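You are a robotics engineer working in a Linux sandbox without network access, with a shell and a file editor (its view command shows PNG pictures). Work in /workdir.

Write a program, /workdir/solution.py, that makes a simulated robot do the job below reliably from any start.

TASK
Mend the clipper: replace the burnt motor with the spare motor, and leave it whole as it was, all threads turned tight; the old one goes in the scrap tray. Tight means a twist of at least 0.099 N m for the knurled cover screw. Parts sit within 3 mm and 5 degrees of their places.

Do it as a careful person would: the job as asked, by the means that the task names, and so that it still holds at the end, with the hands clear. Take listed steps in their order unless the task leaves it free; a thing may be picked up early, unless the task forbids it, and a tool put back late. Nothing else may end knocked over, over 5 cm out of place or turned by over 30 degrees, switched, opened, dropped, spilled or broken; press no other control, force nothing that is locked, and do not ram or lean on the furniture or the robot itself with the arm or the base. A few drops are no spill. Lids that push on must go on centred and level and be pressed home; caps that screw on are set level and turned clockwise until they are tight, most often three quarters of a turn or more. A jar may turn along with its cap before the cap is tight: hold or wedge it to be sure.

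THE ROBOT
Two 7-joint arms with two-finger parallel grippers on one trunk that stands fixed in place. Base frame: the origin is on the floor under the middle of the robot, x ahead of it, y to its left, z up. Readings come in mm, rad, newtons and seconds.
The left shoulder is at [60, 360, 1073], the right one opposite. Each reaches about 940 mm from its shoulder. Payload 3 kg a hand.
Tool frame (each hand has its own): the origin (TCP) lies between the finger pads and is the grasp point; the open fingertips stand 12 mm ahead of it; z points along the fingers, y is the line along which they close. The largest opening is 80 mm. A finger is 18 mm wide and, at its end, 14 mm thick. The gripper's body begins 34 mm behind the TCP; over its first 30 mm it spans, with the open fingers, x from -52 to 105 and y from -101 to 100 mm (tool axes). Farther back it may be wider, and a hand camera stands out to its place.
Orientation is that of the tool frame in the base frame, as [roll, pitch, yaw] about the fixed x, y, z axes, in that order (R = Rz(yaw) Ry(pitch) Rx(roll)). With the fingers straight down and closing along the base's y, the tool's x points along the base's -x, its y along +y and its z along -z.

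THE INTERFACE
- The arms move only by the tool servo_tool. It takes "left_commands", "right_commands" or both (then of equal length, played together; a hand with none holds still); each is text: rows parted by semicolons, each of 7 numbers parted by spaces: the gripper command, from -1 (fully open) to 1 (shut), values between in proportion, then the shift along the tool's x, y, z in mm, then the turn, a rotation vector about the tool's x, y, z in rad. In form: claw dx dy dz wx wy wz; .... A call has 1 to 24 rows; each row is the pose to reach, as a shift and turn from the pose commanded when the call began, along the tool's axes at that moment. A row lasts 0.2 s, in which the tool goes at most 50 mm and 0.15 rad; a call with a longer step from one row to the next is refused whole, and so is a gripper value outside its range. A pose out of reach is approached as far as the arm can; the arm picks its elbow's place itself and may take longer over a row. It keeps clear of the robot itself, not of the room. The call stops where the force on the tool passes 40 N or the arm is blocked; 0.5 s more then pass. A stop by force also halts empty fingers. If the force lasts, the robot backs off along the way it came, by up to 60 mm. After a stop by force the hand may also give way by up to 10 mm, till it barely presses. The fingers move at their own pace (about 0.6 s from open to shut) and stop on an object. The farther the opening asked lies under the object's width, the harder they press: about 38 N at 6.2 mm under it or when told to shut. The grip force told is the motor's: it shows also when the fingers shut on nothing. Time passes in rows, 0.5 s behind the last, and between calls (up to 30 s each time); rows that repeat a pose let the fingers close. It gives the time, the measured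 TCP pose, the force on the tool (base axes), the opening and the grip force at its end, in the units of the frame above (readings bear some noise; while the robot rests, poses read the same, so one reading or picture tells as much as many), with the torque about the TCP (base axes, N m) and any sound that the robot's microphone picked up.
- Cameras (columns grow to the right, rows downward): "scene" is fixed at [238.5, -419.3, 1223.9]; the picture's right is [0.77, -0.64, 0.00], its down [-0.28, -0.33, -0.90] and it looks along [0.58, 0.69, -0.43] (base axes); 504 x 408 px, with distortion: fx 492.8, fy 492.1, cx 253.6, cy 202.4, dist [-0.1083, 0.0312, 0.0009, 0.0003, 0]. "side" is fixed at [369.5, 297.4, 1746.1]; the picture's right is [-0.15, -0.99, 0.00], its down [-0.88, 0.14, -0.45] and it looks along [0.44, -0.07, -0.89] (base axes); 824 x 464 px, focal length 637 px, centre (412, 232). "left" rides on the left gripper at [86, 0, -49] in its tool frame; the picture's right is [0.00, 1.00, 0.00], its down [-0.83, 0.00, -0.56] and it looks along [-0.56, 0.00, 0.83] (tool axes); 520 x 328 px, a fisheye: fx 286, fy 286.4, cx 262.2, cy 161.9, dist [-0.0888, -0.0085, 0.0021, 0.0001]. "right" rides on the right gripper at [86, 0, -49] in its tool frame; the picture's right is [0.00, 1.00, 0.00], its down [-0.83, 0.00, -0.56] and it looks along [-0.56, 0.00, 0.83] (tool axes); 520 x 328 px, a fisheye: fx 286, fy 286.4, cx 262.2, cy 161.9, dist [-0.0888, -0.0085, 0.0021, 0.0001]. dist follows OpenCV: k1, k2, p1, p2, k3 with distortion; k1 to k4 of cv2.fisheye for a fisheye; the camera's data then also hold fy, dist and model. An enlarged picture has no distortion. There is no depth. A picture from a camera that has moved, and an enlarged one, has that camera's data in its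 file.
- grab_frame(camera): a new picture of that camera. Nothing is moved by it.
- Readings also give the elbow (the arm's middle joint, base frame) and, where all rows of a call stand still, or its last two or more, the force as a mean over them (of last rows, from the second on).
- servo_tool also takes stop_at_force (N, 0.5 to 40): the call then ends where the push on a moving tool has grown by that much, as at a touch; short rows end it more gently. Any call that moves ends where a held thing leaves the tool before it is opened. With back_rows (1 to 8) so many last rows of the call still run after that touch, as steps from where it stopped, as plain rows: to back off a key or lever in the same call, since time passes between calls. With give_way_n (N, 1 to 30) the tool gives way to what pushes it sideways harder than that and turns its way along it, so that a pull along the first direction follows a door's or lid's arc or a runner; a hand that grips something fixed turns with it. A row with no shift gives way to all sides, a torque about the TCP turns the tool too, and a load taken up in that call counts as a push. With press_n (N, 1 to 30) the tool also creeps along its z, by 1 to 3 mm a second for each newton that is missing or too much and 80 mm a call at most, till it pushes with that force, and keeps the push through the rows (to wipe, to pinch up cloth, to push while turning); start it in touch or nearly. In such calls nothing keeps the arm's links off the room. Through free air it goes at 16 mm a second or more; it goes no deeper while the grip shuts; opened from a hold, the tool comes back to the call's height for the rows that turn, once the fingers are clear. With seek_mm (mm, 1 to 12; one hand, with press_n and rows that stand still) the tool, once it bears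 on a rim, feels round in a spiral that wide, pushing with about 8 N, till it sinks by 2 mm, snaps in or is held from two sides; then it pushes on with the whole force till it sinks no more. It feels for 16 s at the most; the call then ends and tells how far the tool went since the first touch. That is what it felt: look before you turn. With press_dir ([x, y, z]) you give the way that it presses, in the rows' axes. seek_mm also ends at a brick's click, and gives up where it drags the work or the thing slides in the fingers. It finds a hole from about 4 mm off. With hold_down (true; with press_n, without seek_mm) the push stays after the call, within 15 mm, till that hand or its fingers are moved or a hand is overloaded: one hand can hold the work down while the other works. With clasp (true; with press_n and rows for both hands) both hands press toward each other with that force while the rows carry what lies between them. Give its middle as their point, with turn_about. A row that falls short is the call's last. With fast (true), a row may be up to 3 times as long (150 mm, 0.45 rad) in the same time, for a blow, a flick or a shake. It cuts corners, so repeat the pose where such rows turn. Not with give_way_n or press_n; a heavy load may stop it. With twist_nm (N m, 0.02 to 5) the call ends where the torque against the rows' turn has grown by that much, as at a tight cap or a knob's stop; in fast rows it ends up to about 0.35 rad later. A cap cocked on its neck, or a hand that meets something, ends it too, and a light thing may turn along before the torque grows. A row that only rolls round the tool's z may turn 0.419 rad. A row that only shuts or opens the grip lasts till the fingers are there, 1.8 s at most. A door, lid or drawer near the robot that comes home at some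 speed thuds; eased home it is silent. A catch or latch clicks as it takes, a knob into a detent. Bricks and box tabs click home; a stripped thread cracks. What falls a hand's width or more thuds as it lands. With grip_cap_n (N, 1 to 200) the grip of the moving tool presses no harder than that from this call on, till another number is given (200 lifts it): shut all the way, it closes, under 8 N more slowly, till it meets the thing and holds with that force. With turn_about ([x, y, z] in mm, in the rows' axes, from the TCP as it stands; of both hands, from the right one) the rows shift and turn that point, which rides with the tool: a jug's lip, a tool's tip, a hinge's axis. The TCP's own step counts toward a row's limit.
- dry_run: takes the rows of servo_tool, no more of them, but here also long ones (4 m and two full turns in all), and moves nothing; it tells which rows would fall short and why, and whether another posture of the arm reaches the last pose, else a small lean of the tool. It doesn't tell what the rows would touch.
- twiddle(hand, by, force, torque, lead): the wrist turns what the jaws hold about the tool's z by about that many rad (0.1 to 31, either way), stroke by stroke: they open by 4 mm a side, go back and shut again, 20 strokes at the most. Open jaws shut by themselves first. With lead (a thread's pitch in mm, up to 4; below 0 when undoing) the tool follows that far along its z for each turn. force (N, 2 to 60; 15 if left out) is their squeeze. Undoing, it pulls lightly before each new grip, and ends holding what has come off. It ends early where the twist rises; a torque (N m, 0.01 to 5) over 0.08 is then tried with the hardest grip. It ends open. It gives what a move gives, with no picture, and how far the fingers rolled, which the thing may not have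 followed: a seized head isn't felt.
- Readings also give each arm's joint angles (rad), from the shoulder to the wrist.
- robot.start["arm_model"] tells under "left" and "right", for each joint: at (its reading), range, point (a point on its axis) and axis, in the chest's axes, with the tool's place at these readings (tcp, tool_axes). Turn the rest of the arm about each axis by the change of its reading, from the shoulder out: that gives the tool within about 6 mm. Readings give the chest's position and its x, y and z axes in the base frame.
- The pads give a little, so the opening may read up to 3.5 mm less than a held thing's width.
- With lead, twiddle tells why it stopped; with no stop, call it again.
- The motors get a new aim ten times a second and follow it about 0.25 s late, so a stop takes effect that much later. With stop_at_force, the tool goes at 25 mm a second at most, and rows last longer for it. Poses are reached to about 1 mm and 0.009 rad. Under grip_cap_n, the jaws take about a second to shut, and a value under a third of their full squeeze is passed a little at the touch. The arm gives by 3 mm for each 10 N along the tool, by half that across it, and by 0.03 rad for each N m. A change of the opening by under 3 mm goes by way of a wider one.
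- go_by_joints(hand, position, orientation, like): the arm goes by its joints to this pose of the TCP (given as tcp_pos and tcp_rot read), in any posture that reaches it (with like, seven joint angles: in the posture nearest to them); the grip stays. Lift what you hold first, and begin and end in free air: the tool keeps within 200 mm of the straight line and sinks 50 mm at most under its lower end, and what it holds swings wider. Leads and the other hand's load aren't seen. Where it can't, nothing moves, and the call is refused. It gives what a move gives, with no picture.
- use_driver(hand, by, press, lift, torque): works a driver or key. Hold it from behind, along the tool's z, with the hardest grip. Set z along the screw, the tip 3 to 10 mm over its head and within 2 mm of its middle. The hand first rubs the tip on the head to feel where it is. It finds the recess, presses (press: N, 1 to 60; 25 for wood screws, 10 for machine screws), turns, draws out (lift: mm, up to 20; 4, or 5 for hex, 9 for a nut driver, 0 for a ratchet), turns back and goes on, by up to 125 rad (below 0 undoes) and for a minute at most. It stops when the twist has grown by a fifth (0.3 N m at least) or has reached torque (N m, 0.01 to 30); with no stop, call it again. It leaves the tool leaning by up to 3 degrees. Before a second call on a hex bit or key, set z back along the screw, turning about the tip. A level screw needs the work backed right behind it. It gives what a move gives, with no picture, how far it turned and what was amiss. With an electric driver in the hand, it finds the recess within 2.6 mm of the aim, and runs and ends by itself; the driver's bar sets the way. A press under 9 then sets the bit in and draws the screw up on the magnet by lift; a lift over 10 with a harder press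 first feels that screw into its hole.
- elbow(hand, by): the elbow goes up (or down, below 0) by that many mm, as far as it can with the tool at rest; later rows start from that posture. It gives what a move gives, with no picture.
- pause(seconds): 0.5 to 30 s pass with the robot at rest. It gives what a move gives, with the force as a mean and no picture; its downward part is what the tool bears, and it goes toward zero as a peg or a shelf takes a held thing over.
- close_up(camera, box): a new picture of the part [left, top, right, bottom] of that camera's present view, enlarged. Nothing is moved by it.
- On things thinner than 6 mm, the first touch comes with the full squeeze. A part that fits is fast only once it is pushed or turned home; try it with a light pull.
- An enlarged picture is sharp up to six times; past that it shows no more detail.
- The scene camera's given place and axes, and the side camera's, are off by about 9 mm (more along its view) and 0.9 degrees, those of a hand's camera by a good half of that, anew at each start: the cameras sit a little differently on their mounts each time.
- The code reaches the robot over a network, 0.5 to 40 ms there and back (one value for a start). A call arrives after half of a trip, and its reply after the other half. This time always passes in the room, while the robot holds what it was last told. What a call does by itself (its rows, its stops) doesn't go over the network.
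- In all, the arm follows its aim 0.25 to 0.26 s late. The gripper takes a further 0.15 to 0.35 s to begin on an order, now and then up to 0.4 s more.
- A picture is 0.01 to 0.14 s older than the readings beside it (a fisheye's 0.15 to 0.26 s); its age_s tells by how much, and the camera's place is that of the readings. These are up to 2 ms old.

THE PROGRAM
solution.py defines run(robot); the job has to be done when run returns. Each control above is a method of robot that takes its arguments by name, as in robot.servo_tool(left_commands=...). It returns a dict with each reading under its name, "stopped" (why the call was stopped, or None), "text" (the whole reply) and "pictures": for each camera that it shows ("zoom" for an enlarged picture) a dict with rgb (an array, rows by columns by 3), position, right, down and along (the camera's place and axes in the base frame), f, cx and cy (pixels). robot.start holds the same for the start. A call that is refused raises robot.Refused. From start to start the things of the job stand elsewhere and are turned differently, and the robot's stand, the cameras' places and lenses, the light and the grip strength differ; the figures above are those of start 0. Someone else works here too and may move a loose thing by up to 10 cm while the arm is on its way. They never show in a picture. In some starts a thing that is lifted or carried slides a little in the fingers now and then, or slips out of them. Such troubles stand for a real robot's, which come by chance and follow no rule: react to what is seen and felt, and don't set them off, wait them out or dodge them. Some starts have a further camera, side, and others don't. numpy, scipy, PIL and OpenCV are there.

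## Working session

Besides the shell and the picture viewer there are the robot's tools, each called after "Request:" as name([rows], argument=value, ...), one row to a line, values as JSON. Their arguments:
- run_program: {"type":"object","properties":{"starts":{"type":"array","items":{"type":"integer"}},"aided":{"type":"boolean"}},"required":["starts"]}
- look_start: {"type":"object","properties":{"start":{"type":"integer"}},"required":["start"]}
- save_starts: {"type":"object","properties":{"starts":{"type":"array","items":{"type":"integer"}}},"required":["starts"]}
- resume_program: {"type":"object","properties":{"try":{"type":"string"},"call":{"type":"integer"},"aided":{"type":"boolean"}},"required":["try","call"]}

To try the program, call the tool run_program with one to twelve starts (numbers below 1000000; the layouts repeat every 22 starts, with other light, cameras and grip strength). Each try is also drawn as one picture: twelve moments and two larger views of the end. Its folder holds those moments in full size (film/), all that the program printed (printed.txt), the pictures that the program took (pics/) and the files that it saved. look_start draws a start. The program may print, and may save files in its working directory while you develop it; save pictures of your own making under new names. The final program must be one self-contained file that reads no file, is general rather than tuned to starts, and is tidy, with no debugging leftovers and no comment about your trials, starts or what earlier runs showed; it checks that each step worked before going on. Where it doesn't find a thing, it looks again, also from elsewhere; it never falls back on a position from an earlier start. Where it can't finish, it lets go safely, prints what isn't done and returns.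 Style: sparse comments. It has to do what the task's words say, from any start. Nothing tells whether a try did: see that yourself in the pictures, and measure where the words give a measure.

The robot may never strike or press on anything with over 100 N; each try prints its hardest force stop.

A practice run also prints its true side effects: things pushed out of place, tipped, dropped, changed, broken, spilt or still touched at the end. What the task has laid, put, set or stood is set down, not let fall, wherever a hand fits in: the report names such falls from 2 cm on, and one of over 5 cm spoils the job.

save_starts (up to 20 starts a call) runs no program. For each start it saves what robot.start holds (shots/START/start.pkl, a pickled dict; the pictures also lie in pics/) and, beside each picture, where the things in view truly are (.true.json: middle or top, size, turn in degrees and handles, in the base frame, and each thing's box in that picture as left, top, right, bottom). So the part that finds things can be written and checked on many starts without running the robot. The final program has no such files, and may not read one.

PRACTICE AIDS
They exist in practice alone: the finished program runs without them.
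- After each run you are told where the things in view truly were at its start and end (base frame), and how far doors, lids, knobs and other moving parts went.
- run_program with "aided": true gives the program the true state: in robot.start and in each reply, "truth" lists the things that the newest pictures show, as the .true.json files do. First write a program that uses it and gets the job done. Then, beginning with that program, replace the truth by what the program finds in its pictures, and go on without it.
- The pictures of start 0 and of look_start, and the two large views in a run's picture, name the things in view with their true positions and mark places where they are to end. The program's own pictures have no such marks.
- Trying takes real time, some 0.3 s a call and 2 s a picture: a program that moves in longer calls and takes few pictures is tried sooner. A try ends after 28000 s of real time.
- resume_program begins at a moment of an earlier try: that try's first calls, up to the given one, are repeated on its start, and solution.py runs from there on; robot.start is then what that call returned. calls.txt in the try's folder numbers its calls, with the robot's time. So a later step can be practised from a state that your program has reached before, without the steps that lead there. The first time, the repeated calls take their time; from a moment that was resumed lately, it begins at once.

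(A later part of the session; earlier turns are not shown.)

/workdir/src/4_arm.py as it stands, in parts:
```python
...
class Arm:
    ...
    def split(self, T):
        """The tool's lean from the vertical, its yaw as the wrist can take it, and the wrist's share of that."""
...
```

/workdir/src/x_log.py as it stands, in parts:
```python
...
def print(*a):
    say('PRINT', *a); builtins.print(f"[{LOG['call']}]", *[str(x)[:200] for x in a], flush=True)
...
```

```bash
cd /workdir; ./lg 032 38 270 480 200 | grep -v "load\|refit\|spots" | head -42; grep card runs/032_start38/log.txt
```

```text
[274 592] plan clamp 7: left grasp [0. 0. 24.5] lean 0 yaw -90 goal [560. 340. 742.27] -90 spare 290 hand 13
[274 592] pick left clamp
[277 597] see recheck clamp 0.88 at [589.46 104.75 770.12] yaw -90.5 tilt 0.0 true [590.0, 104.0, 770.0] -90.0 tilt 0 pic 277
[282 603] holds w 34.0 grip 45.1 at [589.4 104.8 778.4]
[283 604] ! left [588.8 104.3 778.3] w 34.0 | heard pop 
[287 608] ! left [589.2 105.3 778.6] w 34.0 | heard snap 
[288 611] ! left [589.3 104.9 785.] w 34.0 | heard pop 
[291 615] put clamp mat tcp [560. 340.05 766.4]
[294 622] ! left [561.8 340.6 766.2] w 34.0 touch 
[298 626] see recheck clamp 0.88 at [561.59 340.92 758.12] yaw -90.4 tilt 0.0 true [562.0, 340.0, 758.0] -90.0 tilt 0 pic 298
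[298 626] DISTURB clamp [3.89 88.66 0.]
[298 626] plan yoke 6: left grasp [0. 0. 22.5] lean 0 yaw -90 goal [500. 250. 742.27] -90 spare 335 hand 28
[298 626] pick left yoke
[301 632] see recheck yoke 0.78 at [589.72 71.27 766.27] yaw -89.7 tilt 0.0 true [590.0, 71.0, 766.0] -89.0 tilt 0 pic 301
[306 638] holds w 25.3 grip 45.5 at [589.9 71.9 776.9]
[310 643] put yoke mat tcp [500. 250.63 764.9]
[312 648] ! left [499.4 249.7 791.8] w 25.3 touch 
[314 649] see check_grasp yoke 0.75 at [499.55 250.42 780.71] yaw -90.3 tilt 0.4 true [500.0, 250.0, 781.0] -90.0 tilt 1 pic 314
[318 655] see recheck screw stand 0.84 at [600. 279.59 750.31] yaw 1.5 tilt 0.0 pic 318
[321 658] see recheck screw 0.91 at [600.18 279.55 758.97] yaw 1.0 tilt 0.0 true [601.0, 280.0, 758.0] -170.0 tilt 0 pic 321
[324 663] see recheck cover 0.24 at [498.88 367.72 756.9] yaw -92.2 tilt 0.0 true [498.0, 327.0, 757.0] -91.0 tilt 0 pic 324
[324 663] hunt cover
[330 671] see identify cover 0.46 at [491.1 362.24 765.07] yaw -91.2 tilt 90.0 true [498.0, 327.0, 757.0] -91.0 tilt 0 pic 330
[337 702] see identify cover 0.29 at [499.1 388.84 756.9] yaw -91.3 tilt 0.0 true [498.0, 327.0, 757.0] -91.0 tilt 0 pic 337
[337 702] see tumbled cover 0.28 at [497.33 394.09 750.02] yaw -91.1 tilt 63.7 true [498.0, 327.0, 757.0] -91.0 tilt 0 pic 337
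[346 746] see identify cover 0.64 at [497.88 325.62 756.9] yaw -91.3 tilt 0.0 true [498.0, 327.0, 757.0] -91.0 tilt 0 pic 346
[353 776] see identify cover 0.60 at [498.03 325.66 756.9] yaw -91.2 tilt 0.0 true [498.0, 327.0, 757.0] -91.0 tilt 0 pic 353
[353 776] see tumbled cover 0.34 at [503.79 324.07 758.17] yaw -91.4 tilt 59.4 true [498.0, 327.0, 757.0] -91.0 tilt 0 pic 353
[353 776] PRINT yoke: something is in its way
[353 776] plan yoke 9: left grasp [-0.63 0. 22.63] lean 0 yaw -90 goal [500. 190. 742.27] -90 spare 317 hand 29
[353 776] put yoke mat tcp [500. 190.63 764.9]
[357 816] ! left [502.1 191.3 769.3] w 25.3 touch 
[361 820] see recheck yoke 0.92 at [502.16 190. 754.27] yaw -90.5 tilt 0.0 true [502.0, 190.0, 754.0] -90.0 tilt 0 pic 361
[361 820] DISTURB yoke [33.43 -4.78 0.]
[361 820] DISTURB spare motor [41.13 74.37 0.]
[361 820] plan burnt motor 11: left grasp [0. 0. 21.] lean 0 yaw -87 goal [584.49 -184.65 746.27] -87 spare 39 hand 37
[361 820] pick left burnt motor
[364 830] see recheck burnt motor 0.81 at [588.89 94.84 764.27] yaw -88.8 tilt 0.0 true [589.0, 95.0, 764.0] -89.0 tilt 0 pic 364
[371 838] holds w 25.2 grip 44.3 at [588.3 103.7 775.3]
[375 843] put burnt motor tray tcp [584.49 -184.78 767.3]
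[378 849] see recheck scrap tray 0.37 at [564.67 -220.56 753.27] yaw 89.6 tilt 0.0 true [550.0, -225.0, 753.0] -90.0 tilt 0 pic 378
[378 849] hunt scrap tray
[  67  137]    card [644.   192.93 742.27] [646.36 665.44 742.27]
```

```bash
cd /workdir && ./lg 032 38 379 490 230 | grep -v "load\|refit\|spots\|PRINT spare motor: the left" | head -36; cat > /tmp/t22.py <<'EOF'
import cv2,glob,numpy as np,sys
fs=sorted(glob.glob(f'/workdir/runs/{sys.argv[1]}/film/*'))
print([f.split('/')[-1] for f in fs])
EOF
python3 /tmp/t22.py 032_start38; ls runs/032_start38
```

```text
[384 859] see identify scrap tray 0.37 at [567.19 -215.95 753.27] yaw 179.4 tilt 0.0 true [550.0, -225.0, 753.0] -90.0 tilt 0 pic 384
[393 876] see identify scrap tray 0.74 at [549.68 -225.95 753.27] yaw 89.7 tilt 0.0 true [550.0, -225.0, 753.0] -90.0 tilt 0 pic 393
[393 876] PRINT burnt motor: the tray was not where it had been
[393 876] plan burnt motor 0: left grasp [0.13 0. 21.03] lean 0 yaw -90 goal [549.73 -216.95 746.27] -90 spare 38 hand 37
[393 876] put burnt motor tray tcp [549.73 -217.08 767.3]
[396 882] see recheck scrap tray 0.57 at [549.16 -224.95 753.27] yaw 89.9 tilt 0.0 true [550.0, -225.0, 753.0] -90.0 tilt 0 pic 396
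[397 884] ! left [549.4 -217.2 786.6] w 0.0 the held thing left the tool; the commanded pose is now the measured one 
[398 886] hunt burnt motor
[407 900] see identify burnt motor 0.59 at [522.25 -228.69 759.77] yaw -92.1 tilt 90.0 true [521.0, -228.0, 759.0] -88.0 tilt 112 pic 407
[410 913] see identify burnt motor 0.56 at [520.3 -228.2 759.77] yaw -88.2 tilt 90.0 true [521.0, -228.0, 759.0] -88.0 tilt 112 pic 410
[410 913] see tumbled burnt motor 0.70 at [520.41 -228.24 760.04] yaw -88.0 tilt 64.5 true [521.0, -228.0, 759.0] -88.0 tilt 112 pic 410
[410 913] PRINT burnt motor: it slipped from the fingers
[417 955] plan spare motor none
[417 955] plan spare motor 37: left grasp [9. -1.04 15.91] lean 10 yaw -0 goal [485.04 4. 742.27] -90 spare 252 hand 43
[417 955] pick left spare motor
[421 977] see recheck spare motor 0.06 at [759.55 166.27 752.27] yaw -8.4 tilt 0.0 true [693.0, 62.0, 752.0] -6.0 tilt 0 pic 421
[421 977] hunt spare motor
[427 988] see identify spare motor 0.08 at [744.02 155.02 752.27] yaw -107.7 tilt 0.0 true [693.0, 62.0, 752.0] -6.0 tilt 0 pic 427
[427 988] label FLIPPED tilt 180 true [693.0, 62.0, 752.0] -6.0 tilt 0
[437 1016] see identify spare motor 0.14 at [524.53 -159.13 770.27] yaw -93.3 tilt 90.0 true [693.0, 62.0, 752.0] -6.0 tilt 0 pic 437
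[437 1016] label FLIPPED tilt 90 true [693.0, 62.0, 752.0] -6.0 tilt 0
[444 1041] see identify spare motor 0.16 at [531.27 -180.32 755.77] yaw 0.4 tilt 90.0 true [693.0, 62.0, 752.0] -6.0 tilt 0 pic 444
[444 1041] see tumbled spare motor 0.22 at [529.43 -169.1 736.01] yaw -94.7 tilt 61.7 true [693.0, 62.0, 752.0] -6.0 tilt 0 pic 444
[444 1041] label FLIPPED tilt 90 true [693.0, 62.0, 752.0] -6.0 tilt 0
[450 1082] see identify spare motor 0.78 at [692.95 61.96 752.27] yaw -6.1 tilt 0.0 true [693.0, 62.0, 752.0] -6.0 tilt 0 pic 450
[450 1082] label kept tilt 0 true [693.0, 62.0, 752.0] -6.0 tilt 0
[450 1082] PRINT spare motor: it was not where it had been
[450 1082] plan spare motor 11: left grasp [0. 0. 19.] lean 0 yaw -90 goal [589.57 103.45 756.27] -90 spare 205 hand 23
[450 1082] pick left spare motor
[453 1097] see recheck spare motor 0.09 at [718.08 57.55 752.27] yaw -7.6 tilt 0.0 true [781.0, 47.0, 752.0] -5.0 tilt 0 pic 453
[453 1097] hunt spare motor
[459 1105] see identify spare motor 0.09 at [717.67 50.66 755.77] yaw -176.3 tilt 90.0 true [781.0, 47.0, 752.0] -5.0 tilt 0 pic 459
[459 1105] label kept tilt 90 true [781.0, 47.0, 752.0] -5.0 tilt 0
[466 1129] see identify spare motor 0.06 at [670.8 39.19 755.77] yaw 0.5 tilt 90.0 true [781.0, 47.0, 752.0] -5.0 tilt 0 pic 466
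[466 1129] see tumbled spare motor 0.12 at [653.63 48.83 786.9] yaw 68.2 tilt 44.8 true [781.0, 47.0, 752.0] -5.0 tilt 0 pic 466
[466 1129] label FLIPPED tilt 135 true [781.0, 47.0, 752.0] -5.0 tilt 0
['00_0s.png', '01_34s.png', '02_81s.png', '03_132s.png', '04_211s.png', '05_291s.png', '06_486s.png', '07_692s.png', '08_859s.png', '09_1029s.png', '10_1291s.png', '11_1494s.png']
bench.pkl
calls.txt
film
film.png
finds.pkl
log.txt
matches.pkl
pics
printed.txt
solution.py
spots.pkl
views.pkl
```

```bash
cd /workdir && ./lg 032 38 467 520 230 | grep -v "load\|refit\|spots\|PRINT spare motor: the left" | head -16; python3 -c "
import cv2,numpy as np
a=[cv2.imread(f'/workdir/runs/032_start38/film/{n}.png') for n in ('10_1291s','11_1494s')]
print(a[0].shape); cv2.imwrite('/workdir/v/a.png',np.hstack([cv2.resize(x,(520,int(520*x.shape[0]/x.shape[1]))) for x in a]))"
```

```text
[473 1171] ! left [757. 47.9 855.5] w 41.5 the force on the tool passed its limit at 40 N (the readings are from after the 
[473 1171] hunt spare motor
[480 1185] ! left [758. 48. 854.3] w 41.5 the force on the tool passed its limit at 40 N (the readings are from after the 
[480 1185] hunt spare motor
[487 1199] ! left [757.6 46.9 855.1] w 41.5 the force on the tool passed its limit at 40 N (the readings are from after the 
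[487 1199] hunt spare motor
[494 1212] ! left [757.4 45.8 857.9] w 41.5 the force on the tool passed its limit at 40 N (the readings are from after the 
[494 1212] hunt spare motor
[501 1227] ! left [759.4 48.7 854.8] w 41.5 the force on the tool passed its limit at 42 N (the readings are from after the 
[501 1227] hunt spare motor
[508 1240] ! left [758.7 48.3 855.] w 41.5 the force on the tool passed its limit at 40 N (the readings are from after the 
[508 1240] hunt spare motor
[515 1254] ! left [758.6 47.9 855.5] w 41.5 the force on the tool passed its limit at 40 N (the readings are from after the 
[515 1254] hunt spare motor
(400, 640, 3)
```

View /workdir/v/a.png

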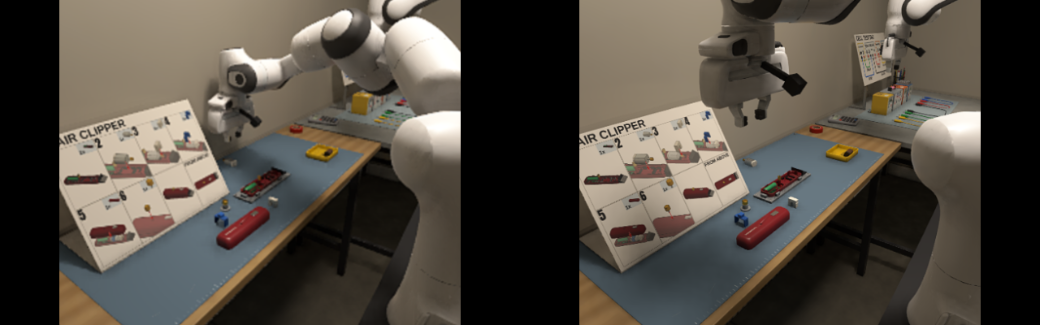

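```bash
cd /workdir; wc -l src/*; cat build.sh; cat /tmp/ed.py
```

```text
   84 src/1_geo.py
  254 src/2_vis.py
  116 src/3_parts.py
  161 src/4_arm.py
  258 src/5_bench.py
  655 src/6_job.py
   33 src/x_drop.py
   42 src/x_gather.py
   20 src/x_grip.py
   13 src/x_hand.py
  105 src/x_log.py
   30 src/x_move.py
    3 src/x_quick.py
   24 src/x_seek.py
 1798 total
#!/bin/sh
cd /workdir; cat "$@" > solution.py; python3 -m py_compile solution.py
def sub(path, a, b, n=1):
    path = '/workdir/src/' + path
    s = open(path).read(); assert s.count(a) == n, (path, a, s.count(a)); open(path, 'w').write(s.replace(a, b))
```

```bash
cd /workdir; cat src/1_geo.py src/2_vis.py
```

```text
"""Replaces the burnt motor of a hair clipper. Units: mm, rad, N, N m."""
import functools
import itertools
from dataclasses import dataclass

import cv2
import numpy as np
from scipy.ndimage import uniform_filter
from scipy.optimize import least_squares
from scipy.spatial import ConvexHull
from scipy.spatial.transform import Rotation

X, Y, Z = np.eye(3)
DOWN = np.diag([-1., 1., -1.])
DEG = np.pi / 180
inv, norm = np.linalg.inv, np.linalg.norm


class Setback(Exception):
    """A step did not work and may be tried afresh."""


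class Misfit(Setback):
    """A part does not go into its place as it is held."""


class Stuck(Exception):
    """The job cannot be finished."""


# Poses

def rot(v):
    return Rotation.from_rotvec(v).as_matrix()


def rotvec(R):
    return Rotation.from_matrix(R[:3, :3]).as_rotvec()


def frame(p=(0, 0, 0), R=np.eye(3)):
    T = np.eye(4)
    T[:3, 3], T[:3, :3] = p, R
    return T


def flat(x, y, z, yaw=0.0):
    return frame((x, y, z), rot(Z * yaw))


def moved(T, pts):
    return np.asarray(pts, float) @ T[:3, :3].T + T[:3, 3]


def shifted(T, d):
    return frame(d) @ T


def nudged(T, x, about=(0, 0, 0)):
    """T shifted by x[:3] and turned by x[3:] fiftieths of a rad about one of its own points."""
    c = moved(T, about)
    return frame(c + x[:3], rot(np.asarray(x[3:]) / 50)) @ shifted(T, -c)


def heading(T):
    return np.arctan2(T[1, 0], T[0, 0])


def tilt(T):
    return np.arccos(np.clip(T[2, 2], -1, 1))


def wrap(a):
    return (a + np.pi) % (2 * np.pi) - np.pi


def gap(A, B):
    return norm(A[:3, 3] - B[:3, 3]), norm(rotvec(A[:3, :3].T @ B[:3, :3]))


def grid(*axes):
    return np.array(list(itertools.product(*axes)), float)


# Shapes

def turned(profile, n=24):
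    """Points of a body of revolution about z; the profile lists (radius, z)."""
    a = np.arange(n) * 2 * np.pi / n
    return np.vstack([np.c_[r * np.cos(a), r * np.sin(a), np.full(n, z)] for r, z in profile])


def rounded(hx, hy, r, levels, n=6):
    """Points of a box with round upright corners; levels lists (inset, z)."""
    pts = []
    for k, (sx, sy) in enumerate(((1, 1), (-1, 1), (-1, -1), (1, -1))):
        for a in (k + np.arange(n + 1) / n) * np.pi / 2:
            pts += [(sx * (hx - r) + (r - d) * np.cos(a), sy * (hy - r) + (r - d) * np.sin(a), z) for d, z in levels]
    return np.array(pts)


class Solid:
    """A convex piece with points along its edges. With weight 0 it only hides other pieces."""

    def __init__(self, pts, colour=None, weight=1.0, step=1.5):
        hull = ConvexHull(pts)
        self.pts, self.colour = pts[hull.vertices], colour
        self.lo, self.hi = pts.min(0), pts.max(0)
        self.inner = (self.lo + self.hi) / 2 + grid(*[(-0.25, 0, 0.25)] * 3) * (self.hi - self.lo)
        self.planes = np.unique(hull.equations.round(5), axis=0)
        rows = []
        for i, (tri, near) in enumerate(zip(hull.simplices, hull.neighbors)):
            for k, j in enumerate(near):
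                n1, n2 = hull.equations[i, :3], hull.equations[j, :3]
                if i < j and n1 @ n2 < 0.99999 and weight:
                    a, b = pts[np.delete(tri, k)]
                    size = norm(b - a)
                    n = max(1, round(size / step))
                    rows += [[*(a + (b - a) * (m + 0.5) / n), *((b - a) / size), *n1, *n2, weight * size / n / step]
                             for m in range(n)]
        self.edges = np.array(rows).reshape(-1, 13)

    def hides(self, pts, eye):
        normals, offsets = self.planes[:, :3], self.planes[:, 3:]
        d0 = normals @ pts.T + offsets
        slope = normals @ eye[:, None] + offsets - d0 + 1e-9
        t, entering = -d0 / slope, slope < 0
        depth = np.where(entering, 1, t).min(0, initial=1) - np.where(entering, t, 0).max(0, initial=0)
        return depth * norm(eye - pts, axis=1) > 0.4


def unhidden(pts, eye, others):
    seen = np.ones(len(pts), bool)
    for solids, pose in others:
        ends = (np.vstack([pts, eye]) - pose[:3, 3]) @ pose[:3, :3]
        lo, hi = ends.min(0), ends.max(0)
        for solid in solids:
            if (lo < solid.hi).all() and (hi > solid.lo).all():
                seen &= ~solid.hides(ends[:-1], ends[-1])
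    return seen


def visible_edges(solids, T, eye, others):
    """Points, tangents and weights of the outline and creases seen from eye, in the model's frame."""
    e = moved(inv(T), eye)
    out = []
    for s in solids:
        E = s.edges
        f1, f2 = (((e - E[:, :3]) * E[:, k:k + 3]).sum(1) > 0 for k in (6, 9))
        crease = f1 & f2 & ((E[:, 6:9] * E[:, 9:12]).sum(1) < 0.8)
        E = np.c_[E[:, :6], E[:, 12] * np.where(crease, 0.4, 1)][(f1 != f2) | crease]
        out.append(E[unhidden(E[:, :3], e, [([o for o in solids if o is not s], np.eye(4))])])
    E = np.vstack(out)
    E = E[unhidden(moved(T, E[:, :3]), eye, others)]
    return E[:, :3], E[:, 3:6], E[:, 6]


# Pictures

@functools.lru_cache
def correction(*mount):
    return frame(mount[:3], rot(np.array(mount[3:]) / 100))


def camera_pose(pic):
    return frame(pic['position'], np.array([pic['right'], pic['down'], pic['along']], float).T)


class View:
    """A picture with its camera. A camera's views share mount, which corrects its given place,
    and mat_hue, from which colours are reckoned."""

    def __init__(self, pic, mount, mat_hue=(0, 0), hidden_by=()):
        self.pic, self.mount, self.mat_hue, self.hidden_by = pic, mount, mat_hue, list(hidden_by)
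        self.rgb = np.asarray(pic['rgb'])
        self.given = camera_pose(pic)
        self.log = np.log(self.rgb.astype(np.float32) + 12)
        self.hue = cv2.GaussianBlur(self.log[..., ::2] - self.log[..., 1:2], (0, 0), 1)
        self.cache = {}

    @property
    def T(self):
        return self.given @ correction(*self.mount)

    @property
    def eye(self):
        return self.T[:3, 3]

    def project(self, pts):
        return project(self.pic, self.T, pts)

    def inside(self, uv, margin=2):
        h, w = self.rgb.shape[:2]
        return ((uv > margin) & (uv < [w - 1 - margin, h - 1 - margin])).all(-1)

    def scale(self, p):
        return self.pic['f'] / norm(p - self.eye)

    def likeness(self, colour):
        if colour not in self.cache:
            off = norm(self.hue - self.mat_hue - colour[:2], axis=2) / colour[2]
            self.cache[colour] = np.exp(-0.5 * off ** 2).astype(np.float32)
        return self.cache[colour]

    def tint(self, solids, T, others=(), shifts=np.zeros((1, 3))):
        """A factor up to 1 for how well the colours agree with the model, at each shift."""
        total, area = np.zeros(len(shifts)), 1e-9
        for solid in solids:
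            pts = moved(T, solid.inner)
            pts = pts[unhidden(pts, self.eye, [*others, *self.hidden_by]) & self.inside(self.project(pts))]
            if solid.colour and len(pts):
                size = np.prod(np.sort(solid.hi - solid.lo)[1:])
                total += size * sample(self.likeness(solid.colour), self.project(pts + shifts[:, None])).mean(1)
                area += size
        return 0.35 + 0.65 * np.minimum(total / area / 0.5, 1)

    def texture(self, patch):
        """How much fine print shows on a grid of points."""
        grey = sample(self.log.mean(2), self.project(patch))
        return np.percentile(abs(cv2.GaussianBlur(grey, (0, 0), 0.8) - cv2.GaussianBlur(grey, (0, 0), 3.5)), 65)

    def slopes(self, blur):
        if blur not in self.cache:
            im = cv2.GaussianBlur(self.log, (0, 0), blur)
            grey = im.mean(2, keepdims=True)
            im = np.dstack([grey, 1.5 * (im[..., :1] - im[..., 2:]), 1.5 * (im[..., 1:2] - grey)])
            self.cache[blur] = [cv2.Sobel(im, cv2.CV_32F, *d, ksize=3, scale=blur * 2.5 / 8) for d in ((1, 0), (0, 1))]
        return self.cache[blur]

    def strength(self, uv, normal, blur=1.3):
        """How plainly an edge with that normal shows at each pixel, 0 to 1."""
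        gx, gy = (sample(g, uv) for g in self.slopes(blur))
        nx, ny = normal[..., :1], normal[..., 1:]
        across, along = ((gx * nx + gy * ny) ** 2).sum(-1), ((gy * nx - gx * ny) ** 2).sum(-1)
        e = np.sqrt(np.maximum(across - 2 * along, 0))
        return e / (e + 0.15)

    def contour(self, solids, T, others=()):
        P, t, w = visible_edges(solids, T, self.eye, [*others, *self.hidden_by])
        uv = self.project(moved(T, P))
        d = self.project(moved(T, P + t)) - uv
        size = norm(d, axis=1) + 1e-9
        keep = self.inside(uv, 4)
        w = w * np.minimum(size / self.scale(T[:3, 3]), 1)
        return P[keep], uv[keep], (np.c_[-d[:, 1], d[:, 0]] / size[:, None])[keep], w[keep]

    def agreement(self, solids, T, others, shifts, step):
        """How well edges and colours bear out the model at each of the shifts, which lie step apart."""
        P, _, normal, w = self.contour(solids, T, others)
        if len(P) < 8:
            return np.zeros(len(shifts))
        k = slice(None, None, len(P) // 150 + 1)
        blur = max(1.3, round(1.2 * step * self.scale(T[:3, 3])) / 2)
        e = self.strength(self.project(moved(T, P[k]) + shifts[:, None]), normal[None, k], blur)
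        return e @ w[k] / w[k].sum() * self.tint(solids, T, others, shifts)


def project(pic, T, pts):
    P = (np.asarray(pts, float) - T[:3, 3]) @ T[:3, :3]
    x = P[..., :2] / np.maximum(P[..., 2:], 1e-3)
    if pic.get('model') == 'fisheye':
        r = np.maximum(norm(x, axis=-1, keepdims=True), 1e-9)
        t = np.arctan(r)
        x = x * t * np.polyval([*pic['dist'][3::-1], 1], t * t) / r
    return x * [pic['f'], pic.get('fy', pic['f'])] + [pic['cx'] - 0.5, pic['cy'] - 0.5]


def sample(image, uv):
    return cv2.remap(image, np.ascontiguousarray(uv, np.float32), None, cv2.INTER_LINEAR)


def search(views, solids, poses, span, step, others=(), slides=(X, Y)):
    """Slides each pose along some axes. Returns (score, best pose) for each, the best first."""
    shifts, found = grid(*[np.arange(-span, span + step / 2, step)] * len(slides)) @ np.array(slides), []
    for T in poses:
        score = np.mean([view.agreement(solids, T, others, shifts, step) for view in views], axis=0)
        found.append((score.max(), shifted(T, shifts[score.argmax()])))
    return sorted(found, key=lambda f: -f[0])


def match(views, solids, poses, span, step, others=(), slides=(X, Y), turns=(Z,), keep=3, about=(0, 0, 0)):
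    """The best (score, pose) of a model that may slide along some axes and turn about others."""
    best, n = (0.0, poses[0]), len(slides)
    for _, T in search(views, solids, poses, span, step, others, slides)[:keep]:
        def pose(x, T=T):
            return nudged(T, [*(x[:n] @ np.array(slides)), *(x[n:] @ np.reshape(turns, (-1, 3)))], about)

        x, score = fit(lambda x: [(view, solids, pose(x), others) for view in views], [4] * n + [6] * len(turns),
                       (0.7 * step, 1, 0.6, 0.35, 0.25))
        score *= np.mean([view.tint(solids, pose(x), others) for view in views])
        if score > best[0]:
            best = (score, pose(x))
    return best


def fit(items, prior, reach=(2.0, 1.2, 0.7, 0.4, 0.25)):
    """Pulls model edges onto picture edges. items(x) lists (view, solids, pose, others) for parameters x,
    whose spreads prior gives. Returns x and the share of the edges that the pictures bear out."""
    n = len(prior)
    x, stiff, score = np.zeros(n), 1 / np.square(np.asarray(prior, float)), 0.0
    for sigma in reach:
        found = []
        for view, solids, T, others in items(x):
            P, uv, normal, w = view.contour(solids, T, others)
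            px = view.scale(T[:3, 3])
            s = np.linspace(-3, 3, 37) * max(sigma * px, 1.5)
            e = np.zeros((0, len(s)))
            if len(P):
                e = view.strength(uv[:, None] + normal[:, None] * s[:, None], normal[:, None])
            found.append((P, uv, normal / px, w, np.broadcast_to(s / px, e.shape), e))

        def offsets(x):
            return np.concatenate([((v.project(moved(T, P)) - uv) * normal).sum(1)
                                   for (v, _, T, _), (P, uv, normal, *_) in zip(items(x), found)])

        w, s, e = (np.concatenate([f[k] for f in found]) for k in (3, 4, 5))
        if len(w) < 8:
            return x, 0.0
        J = np.array([offsets(x + d * 0.05) for d in np.eye(n)]).T / 0.05
        before, after = np.roll(e, 1, 1), np.roll(e, -1, 1)
        peak = (e >= before) & (e > after)
        peak[:, [0, -1]] = False
        between = 0.5 * (before - after) / np.minimum(before + after - 2 * e, -1e-6)
        s = s + (s[:, 1:2] - s[:, :1]) * np.clip(between, -0.5, 0.5)
        dx = np.zeros(n)
        for _ in range(6):
            like = peak * e ** 2 * np.exp(-0.5 * ((s - (J @ dx)[:, None]) / sigma) ** 2)
            total = like.sum(1) + 1e-9
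            trust = w * total / (total + 0.1) / max(sigma, 0.5) ** 2
            dx = np.linalg.solve(J.T @ (J * trust[:, None]) + np.diag(stiff),
                                 J.T @ (trust * (like * s).sum(1) / total) - stiff * x)
        x = x + dx
        support = peak * np.minimum(e / 0.45, 1) * np.exp(-0.5 * ((s - (J @ dx)[:, None]) / 0.45) ** 2)
        score = float(w @ support.max(1) / w.sum())
    items(x)
    return x, score
```

```bash
cd /workdir; cat src/3_parts.py src/4_arm.py
```

```text
# The things of the job. Each has x toward the comb and its origin under its middle.

# Colours: log(red / green) and log(blue / green) against those of the mat, and their spread.
MAT, STEEL, CREAM, BROWN = (0.0, 0.0, 0.07), (0.16, -0.14, 0.08), (0.24, -0.26, 0.13), (0.38, -0.3, 0.16)
BLUE, RED, BRASS, YELLOW = (-0.15, 0.26, 0.13), (0.88, -0.07, 0.33), (0.45, -0.85, 0.4), (0.39, -1.3, 0.45)


@dataclass
class Grip:
    """A way to take a part from above or, with a face, from any side."""
    axis: np.ndarray  # along which the fingers close
    point: tuple
    width: float
    play: float = 15  # how much wider the fingers open
    lift: float = 2  # how much higher they may take it
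    roll: float = 0  # how far they may lean sideways, in degrees
    cost: float = 0
    face: tuple = None  # half the size of what the pads can bear on


class Part:
    """rests: its other ways to lie. turn: the least turn about z after which it looks the same."""

    def __init__(self, name, solids, grips=(), rests=(), turn=2 * np.pi):
        self.name, self.solids, self.grips, self.turn = name, solids, grips, turn
        self.rests = [np.eye(3)] + [rot(np.array(r) * DEG) for r in rests]
        self.pts = np.vstack([s.pts for s in solids])
        self.lo, self.hi = self.pts.min(0), self.pts.max(0)
        self.middle, self.size = (self.lo + self.hi) / 2, max(self.hi - self.lo)
        self.boxes = [(s.lo, s.hi) for s in solids]
        self.skin = np.vstack([grid(*[np.linspace(a, b, int((b - a) / 9) + 2) for a, b in zip(*box)])
                               for box in self.boxes])

    def resting(self, R, x, y, floor):
        """The pose with orientation R and the middle over (x, y), lying on the height floor."""
        T = shifted(frame(R=R), (x, y, 0) - R @ self.middle)
        return shifted(T, Z * (floor - moved(T, self.pts)[:, 2].min()))


def block(x, y, z, colour=None, **options):
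    return Solid(grid(x, y, z), colour, **options)


def ring(r, z, x=0.0, weight=1.0):
    return Solid(turned([(r, z - 0.02), (r, z + 0.02)]) + X * x, weight=weight, step=1)


def motor(can, cap):
    arc = np.linspace(-1, 1, 7) * np.arcsin(10 / 13.5)
    section = [(s * 13.5 * np.cos(a), 10 + 13.5 * np.sin(a)) for s in (1, -1) for a in arc]
    rods = [turned([(r, a), (r, b)], 12)[:, [2, 0, 1]] + Z * 10 for r, a, b in ((1, 19, 29), (3.9, 29, 37))]
    return [Solid(np.array([(x, *p) for x in (-14, 19) for p in section]), can),
            Solid(np.array([(x, *p) for x in (-19, -14) for p in section]), cap),
            Solid(rods[0], weight=0.5), Solid(rods[1], BRASS)]


def cover_solids(at=(0, 0, 0)):
    shoulder = [(11 * (1 - np.cos(a)), 13.3 + 14.6 * np.sin(a)) for a in np.linspace(0, np.pi / 2, 7)]
    return [Solid(rounded(85, 22.8, 12.4, [(0, 0), *shoulder]) + at, RED, step=4),
            Solid(grid((30.1, 51.7), (-5.72, 5.72), (27.7, 29.25)) + at)]


def screw_head(at=(0, 0, 0)):
    return Solid(turned([(7.85, 11.1), (7.85, 20.1), (7.05, 20.9)]) + at, BRASS, step=1)


MOTOR_GRIPS = [Grip(Y, (0, 0, 15), 27, lift=4, roll=14), Grip(Y, (0, 0, 21), 27, play=10, roll=14, cost=10),
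               Grip(X, (9, 0, 15), 56, lift=4, cost=24), Grip(Y, (0, 0, 10), 27, play=10, roll=40, face=(12, 0, 2)),
               Grip(X, (9, 0, 10), 56, play=10, face=(0, 3, 3)), Grip(Z, (0, 0, 10), 23, play=8, roll=30, face=(12, 8, 0)),
               *[Grip(Y, (x, 0, 10), 27, play=5, cost=40, face=(3, 0, 2)) for x in (-15, 0, 15)]]
MOTOR_RESTS = [(90, 0, 0), (-90, 0, 0), (0, -90, 0)]
LABEL = grid(np.arange(-9, 14, 0.3), np.arange(-6, 6, 0.3), [20]).reshape(-1, 40, 3)
OVERTURNED = frame(Z * 20, rot(X * np.pi))
BOX_RESTS = [(0, 90, 0), (90, 0, 0), (180, 0, 0)]

SCREW = Part('screw', [screw_head(), Solid(turned([(2, 0.5), (2, 11)], 12), step=1)],
             [Grip(Y, (0, 0, 24.5), 16, lift=0), Grip(Y, (0, 0, 15.8), 16, play=10, face=(1, 0, 4.5))],
             [(0, 90, 0), (180, 0, 0)], turn=0)
COVER = Part('cover', cover_solids(),
             [*[Grip(Y, (x, 0, 17), 46, cost=abs(x) / 4) for x in (0, 20, 40)],
              Grip(Y, (0, 0, 8), 46, roll=15, face=(12, 0, 8)), Grip(Z, (0, 0, 14), 28, roll=15, face=(12, 12, 0))],
             [(90, 0, 0), (-90, 0, 0)])
CLAMP = Part('clamp', [block((-6.6, 6.6), (-17.3, 17.3), (20.8, 23.5), BLUE),
                       block((-6.6, 6.6), (-5.9, 5.9), (23.5, 31.7), BLUE),
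                       *[block((-6.6, 6.6), (s * 14.4, s * 17.3), (0, 20.8), BLUE) for s in (1, -1)]],
             [Grip(Y, (0, 0, 24.5), 35), Grip(X, (0, 0, 33.2), 13.2, play=4, lift=0, cost=20),
              Grip(Y, (0, 0, 13), 35, play=10, face=(6, 0, 10)), Grip(X, (0, 0, 25), 13.2, play=10, face=(0, 9, 5)),
              Grip(Y, (0, 0, 27.7), 11.8, play=8, cost=10, face=(6, 0, 4))], BOX_RESTS, turn=np.pi)
YOKE = Part('yoke', [block((-6, 6), (-13, 13), (15, 24), CREAM),
                     *[block((-6, 6), (s * 4.5, s * 13), (0, 15), CREAM) for s in (1, -1)]],
            [Grip(Y, (0, 0, 22.5), 26), Grip(Y, (0, 0, 13), 26, play=10, face=(6, 0, 11)),
             Grip(X, (0, 0, 14), 12, play=10, face=(0, 12, 10))], BOX_RESTS, turn=np.pi)
BURNT = Part('burnt motor', motor(BROWN, None), MOTOR_GRIPS, MOTOR_RESTS)
SPARE = Part('spare motor', motor(STEEL, STEEL), MOTOR_GRIPS, MOTOR_RESTS)
STAND = Part('screw stand', [Solid(turned([(14, 0), (14, 4)]), STEEL), Solid(turned([(8, 4), (8, 16)]), STEEL),
                             ring(3.9, 16.05)], turn=0)
TRAY = Part('scrap tray', [Solid(rounded(55, 45, 8, [(2, 0), (0, 22)]), YELLOW, step=3)], turn=np.pi)
TRAY.boxes = [(np.array(a), np.array(b)) for a, b in (
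    ((-55, -45, 0), (55, 45, 4)), ((-55, -45, 0), (-49, 45, 22)), ((49, -45, 0), (55, 45, 22)),
    ((-55, -45, 0), (55, -39, 22)), ((-55, 39, 0), (55, 45, 22)))]

# The clipper's origin is on the mat, under the middle of the motor's can.
SEATS = {BURNT: (0, 0, 12), SPARE: (0, 0, 12), CLAMP: (0, 0, 12), YOKE: (33, 0, 12),
         COVER: (-15, 0, 21), SCREW: (-29, 0, 38)}
JIG = block((-114.3, 111.7), (-33.2, 33.2), (0, 6.5), step=4)
CLOSED = [screw_head(SEATS[SCREW]), *cover_solids(SEATS[COVER])]
BODY = Part('clipper', [Solid(turned([(4.95, 33.5), (4.95, 43.3)]) - X * 29, BRASS, step=1), ring(3.2, 43.35, -29),
                        Solid(rounded(85.2, 22.7, 11, [(4, 9), (0, 16), (0, 20.7)]) - X * 15, weight=0.6, step=3)])
BODY.boxes = [(np.array(a), np.array(b)) for a, b in (
    ((-115, -33, 0), (112, 33, 6.5)), ((-81, -30, 0), (-64, 30, 15)), ((42, -30, 0), (60, 30, 15)),
    ((-109, -10, 0), (-101, 10, 15)), ((-101, -23, 0), (102, 23, 20.5)), ((-101, -20, 0), (-38, 20, 28)),
    ((48, -23, 0), (102, 23, 27)), ((-34, -5, 0), (-24, 5, 44)))]
PITCH, THREAD = 0.7, 4.3
CARD_LEAN, CARD_HEIGHT = 27 * DEG, 300


# Arms

SHOULDER = {'left': np.array([60., 360., 1073.]), 'right': np.array([60., -360., 1073.])}
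WRIST_MIDDLE = {'left': -0.785, 'right': 0.785}
CAMERA = frame((86, 0, -49), np.array([[0, 1, 0], [-0.8272, 0, -0.5619], [-0.5619, 0, 0.8272]]).T)


def tool(p, yaw, pitch=0.0):
    """Fingers down, the camera behind the heading yaw. A pitch over 0 raises the camera."""
    return frame(p, rot(Z * yaw) @ DOWN @ rot(Y * pitch))


def aimed_at(p, yaw, pitch, distance):
    T = tool((0, 0, 0), yaw, pitch)
    return shifted(T, p - moved(T @ CAMERA, Z * distance))


def finger_solids(opening):
    return [Solid(np.vstack([grid((-10, 10), s * (opening / 2 + np.array([-0.5, 16])), (13, -10)),
                             grid((-12, 12), s * (opening / 2 + np.array([2, 32])), (-45,))]), weight=0)
            for s in (1, -1)]


def finger_points(opening):
    return np.vstack([grid((-9, 0, 9), s * (opening / 2 + np.array(y)), z)
                      for s in (1, -1) for y, z in (((0, 7, 14), (12, 0, -12)), ((10, 26), (-22,)))])


HAND_POINTS = np.vstack([
    grid((-21, 0, 21), np.arange(-100, 101, 10), (-34,)),
    grid((-24, 24), np.arange(-100, 101, 20), (-70, -105)),
    grid((-52, -40, -28), (-20, 0, 20), (-46, -85)),
    grid((-60, 60), (-90, 0, 90), (-125, -200)),
    [(x, y, z) for x, z in ((76, -58), (97, -45), (110, -65), (90, -86)) for y in (-13, 0, 13)]])


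class Arm:
    def __init__(self, robot, side):
        self.robot, self.side = robot, side
        self.reply, self.lens = robot.start, robot.start['pictures'][side]
        self.aim, self.opening = self.pose, 80.0
        self.part = self.grasp = self.grip = None
        self.camera, self.mount, self.mat_hue = inv(self.pose) @ camera_pose(self.lens), np.zeros(6), np.zeros(2)

    def read(self, name):
        return self.reply[f'{self.side}_{name}']

    @property
    def pose(self):
        return frame(self.read('tcp_pos'), Rotation.from_euler('xyz', self.read('tcp_rot')).as_matrix())

    @property
    def width(self):
        return self.read('gripper_width')

    def points(self):
        """The hand and what it holds, in the tool's frame."""
        held = [moved(inv(self.grasp), self.part.skin)] if self.part else []
        return np.vstack([HAND_POINTS, finger_points(self.width), *held])

    def split(self, T):
        """The tool's lean from the vertical, its yaw as the wrist can take it, and the wrist's share of that."""
        axis = np.cross(-Z, T[:3, 2])
        lean = axis * np.arctan2(norm(axis), -T[2, 2]) / max(norm(axis), 1e-9)
        out = T[:3, 3] - 207 * T[:3, 2] - SHOULDER[self.side]
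        middle = np.arctan2(out[1], out[0]) + WRIST_MIDDLE[self.side]
        share = wrap(heading(rot(-lean) @ T[:3, :3] @ DOWN) - middle)
        return lean, middle + share, share

    def spare_reach(self, T):
        out = T[:3, 3] - 207 * T[:3, 2] - SHOULDER[self.side]
        across = out - T[:3, 2] * (out @ T[:3, 2])
        return 714 - norm(out - 88 * across / norm(across))

    def reaches(self, T):
        return self.spare_reach(T) > 0 and abs(self.split(T)[2]) < 2.7

    def line(self, A, B, step, turn=0.14):
        (lean0, yaw0, _), (lean1, yaw1, _) = self.split(A), self.split(B)
        n = int(max(gap(A, B)[0] / step, (abs(yaw1 - yaw0) + norm(lean1 - lean0)) / turn)) + 1
        return [frame(A[:3, 3] + t * (B - A)[:3, 3],
                      rot(lean0 + t * (lean1 - lean0)) @ rot(Z * (yaw0 + t * (yaw1 - yaw0))) @ DOWN)
                for t in np.arange(1, n + 1) / n]

    def play(self, rows, **options):
        """Plays (opening, pose) rows in one call and tells why it stopped, if it did."""
        text = []
        for opening, T in rows:
            D = inv(self.aim) @ T
            text.append(' '.join(f'{v:.4f}' for v in (1 - opening / 40, *D[:3, 3], *rotvec(D))))
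        self.reply = self.robot.servo_tool(**{f'{self.side}_commands': '; '.join(text)}, **options)
        self.opening, self.aim = rows[-1]
        off, turn = gap(self.aim, self.pose)
        if self.reply['stopped'] or off > 12 or turn > 0.12:
            self.aim = self.pose
        return self.reply['stopped']

    def follow(self, poses, step=45.0, **options):
        while poses:
            rows = [T for A, B in zip([self.aim, *poses], poses) for T in self.line(A, B, step)]
            why = self.play([(self.opening, T) for T in rows[:20]], **options)
            if why:
                return why
            poses = rows[20:]

    def go(self, T, step=30.0, **options):
        return self.follow([T, T], step, **options)

    def lower(self, T, force=3.0, step=2.0):
        """Goes toward T until something is touched."""
        return self.follow([T], step, stop_at_force=force)

    def seek(self):
        """Feels round for the hole under what is held, and sinks into it."""
        self.play([(self.opening, self.aim)] * 2, press_n=6, seek_mm=4, press_dir=[float(v) for v in -self.aim[2, :3]])
        self.aim = self.pose

    def rise(self, height, step=15.0):
        return self.follow([shifted(self.aim, Z * height)], step)

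    def settle(self, T, within=0.6):
        """Corrects the command until the measured pose is T."""
        for _ in range(6):
            now = self.pose
            d, w = (T - now)[:3, 3], rotvec(T[:3, :3] @ now[:3, :3].T)
            if norm(d * [1, 1, 0.5]) < within and norm(w) < 0.018 * within:
                break
            gain = 1 if norm(d) > 1.5 else 0.7
            if self.follow([frame(self.aim[:3, 3] + gain * d, rot(gain * w) @ self.aim[:3, :3])], 10):
                break
        self.aim = self.pose

    def jaws(self, opening):
        self.play([(opening, self.aim)] * 2)

    def rest(self, seconds=0.5):
        self.reply = self.robot.pause(seconds=seconds)

    def load(self):
        self.rest(1.0)
        return -self.read('mean force')[2]

    def photo(self, p=None, half=None):
        """The whole picture, or an enlarged one of half mm around the point p."""
        self.rest()
        pose = self.pose
        eye = pose @ self.camera @ correction(*self.mount)
        if p is None:
            pic = dict(self.robot.grab_frame(camera=self.side)['pictures'][self.side])
        else:
            size = np.array(self.lens['rgb'].shape[1::-1])
            h = min(half * self.lens['f'] / norm(p - eye[:3, 3]), size.min() / 2 - 1)
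            centre = np.clip(project(self.lens, eye, p), h, size - h)
            reply = self.robot.close_up(camera=self.side, box=[float(v) for v in (*(centre - h), *(centre + h))])
            pic = dict(reply['pictures']['zoom'])
        # The camera's place is reckoned from the tool's reading, so that both share their errors.
        pic['position'] = (pose @ self.camera)[:3, 3]
        held = [(self.part.solids, pose @ inv(self.grasp))] if self.part else []
        return View(pic, self.mount, self.mat_hue, [(finger_solids(self.width), pose), *held])
```

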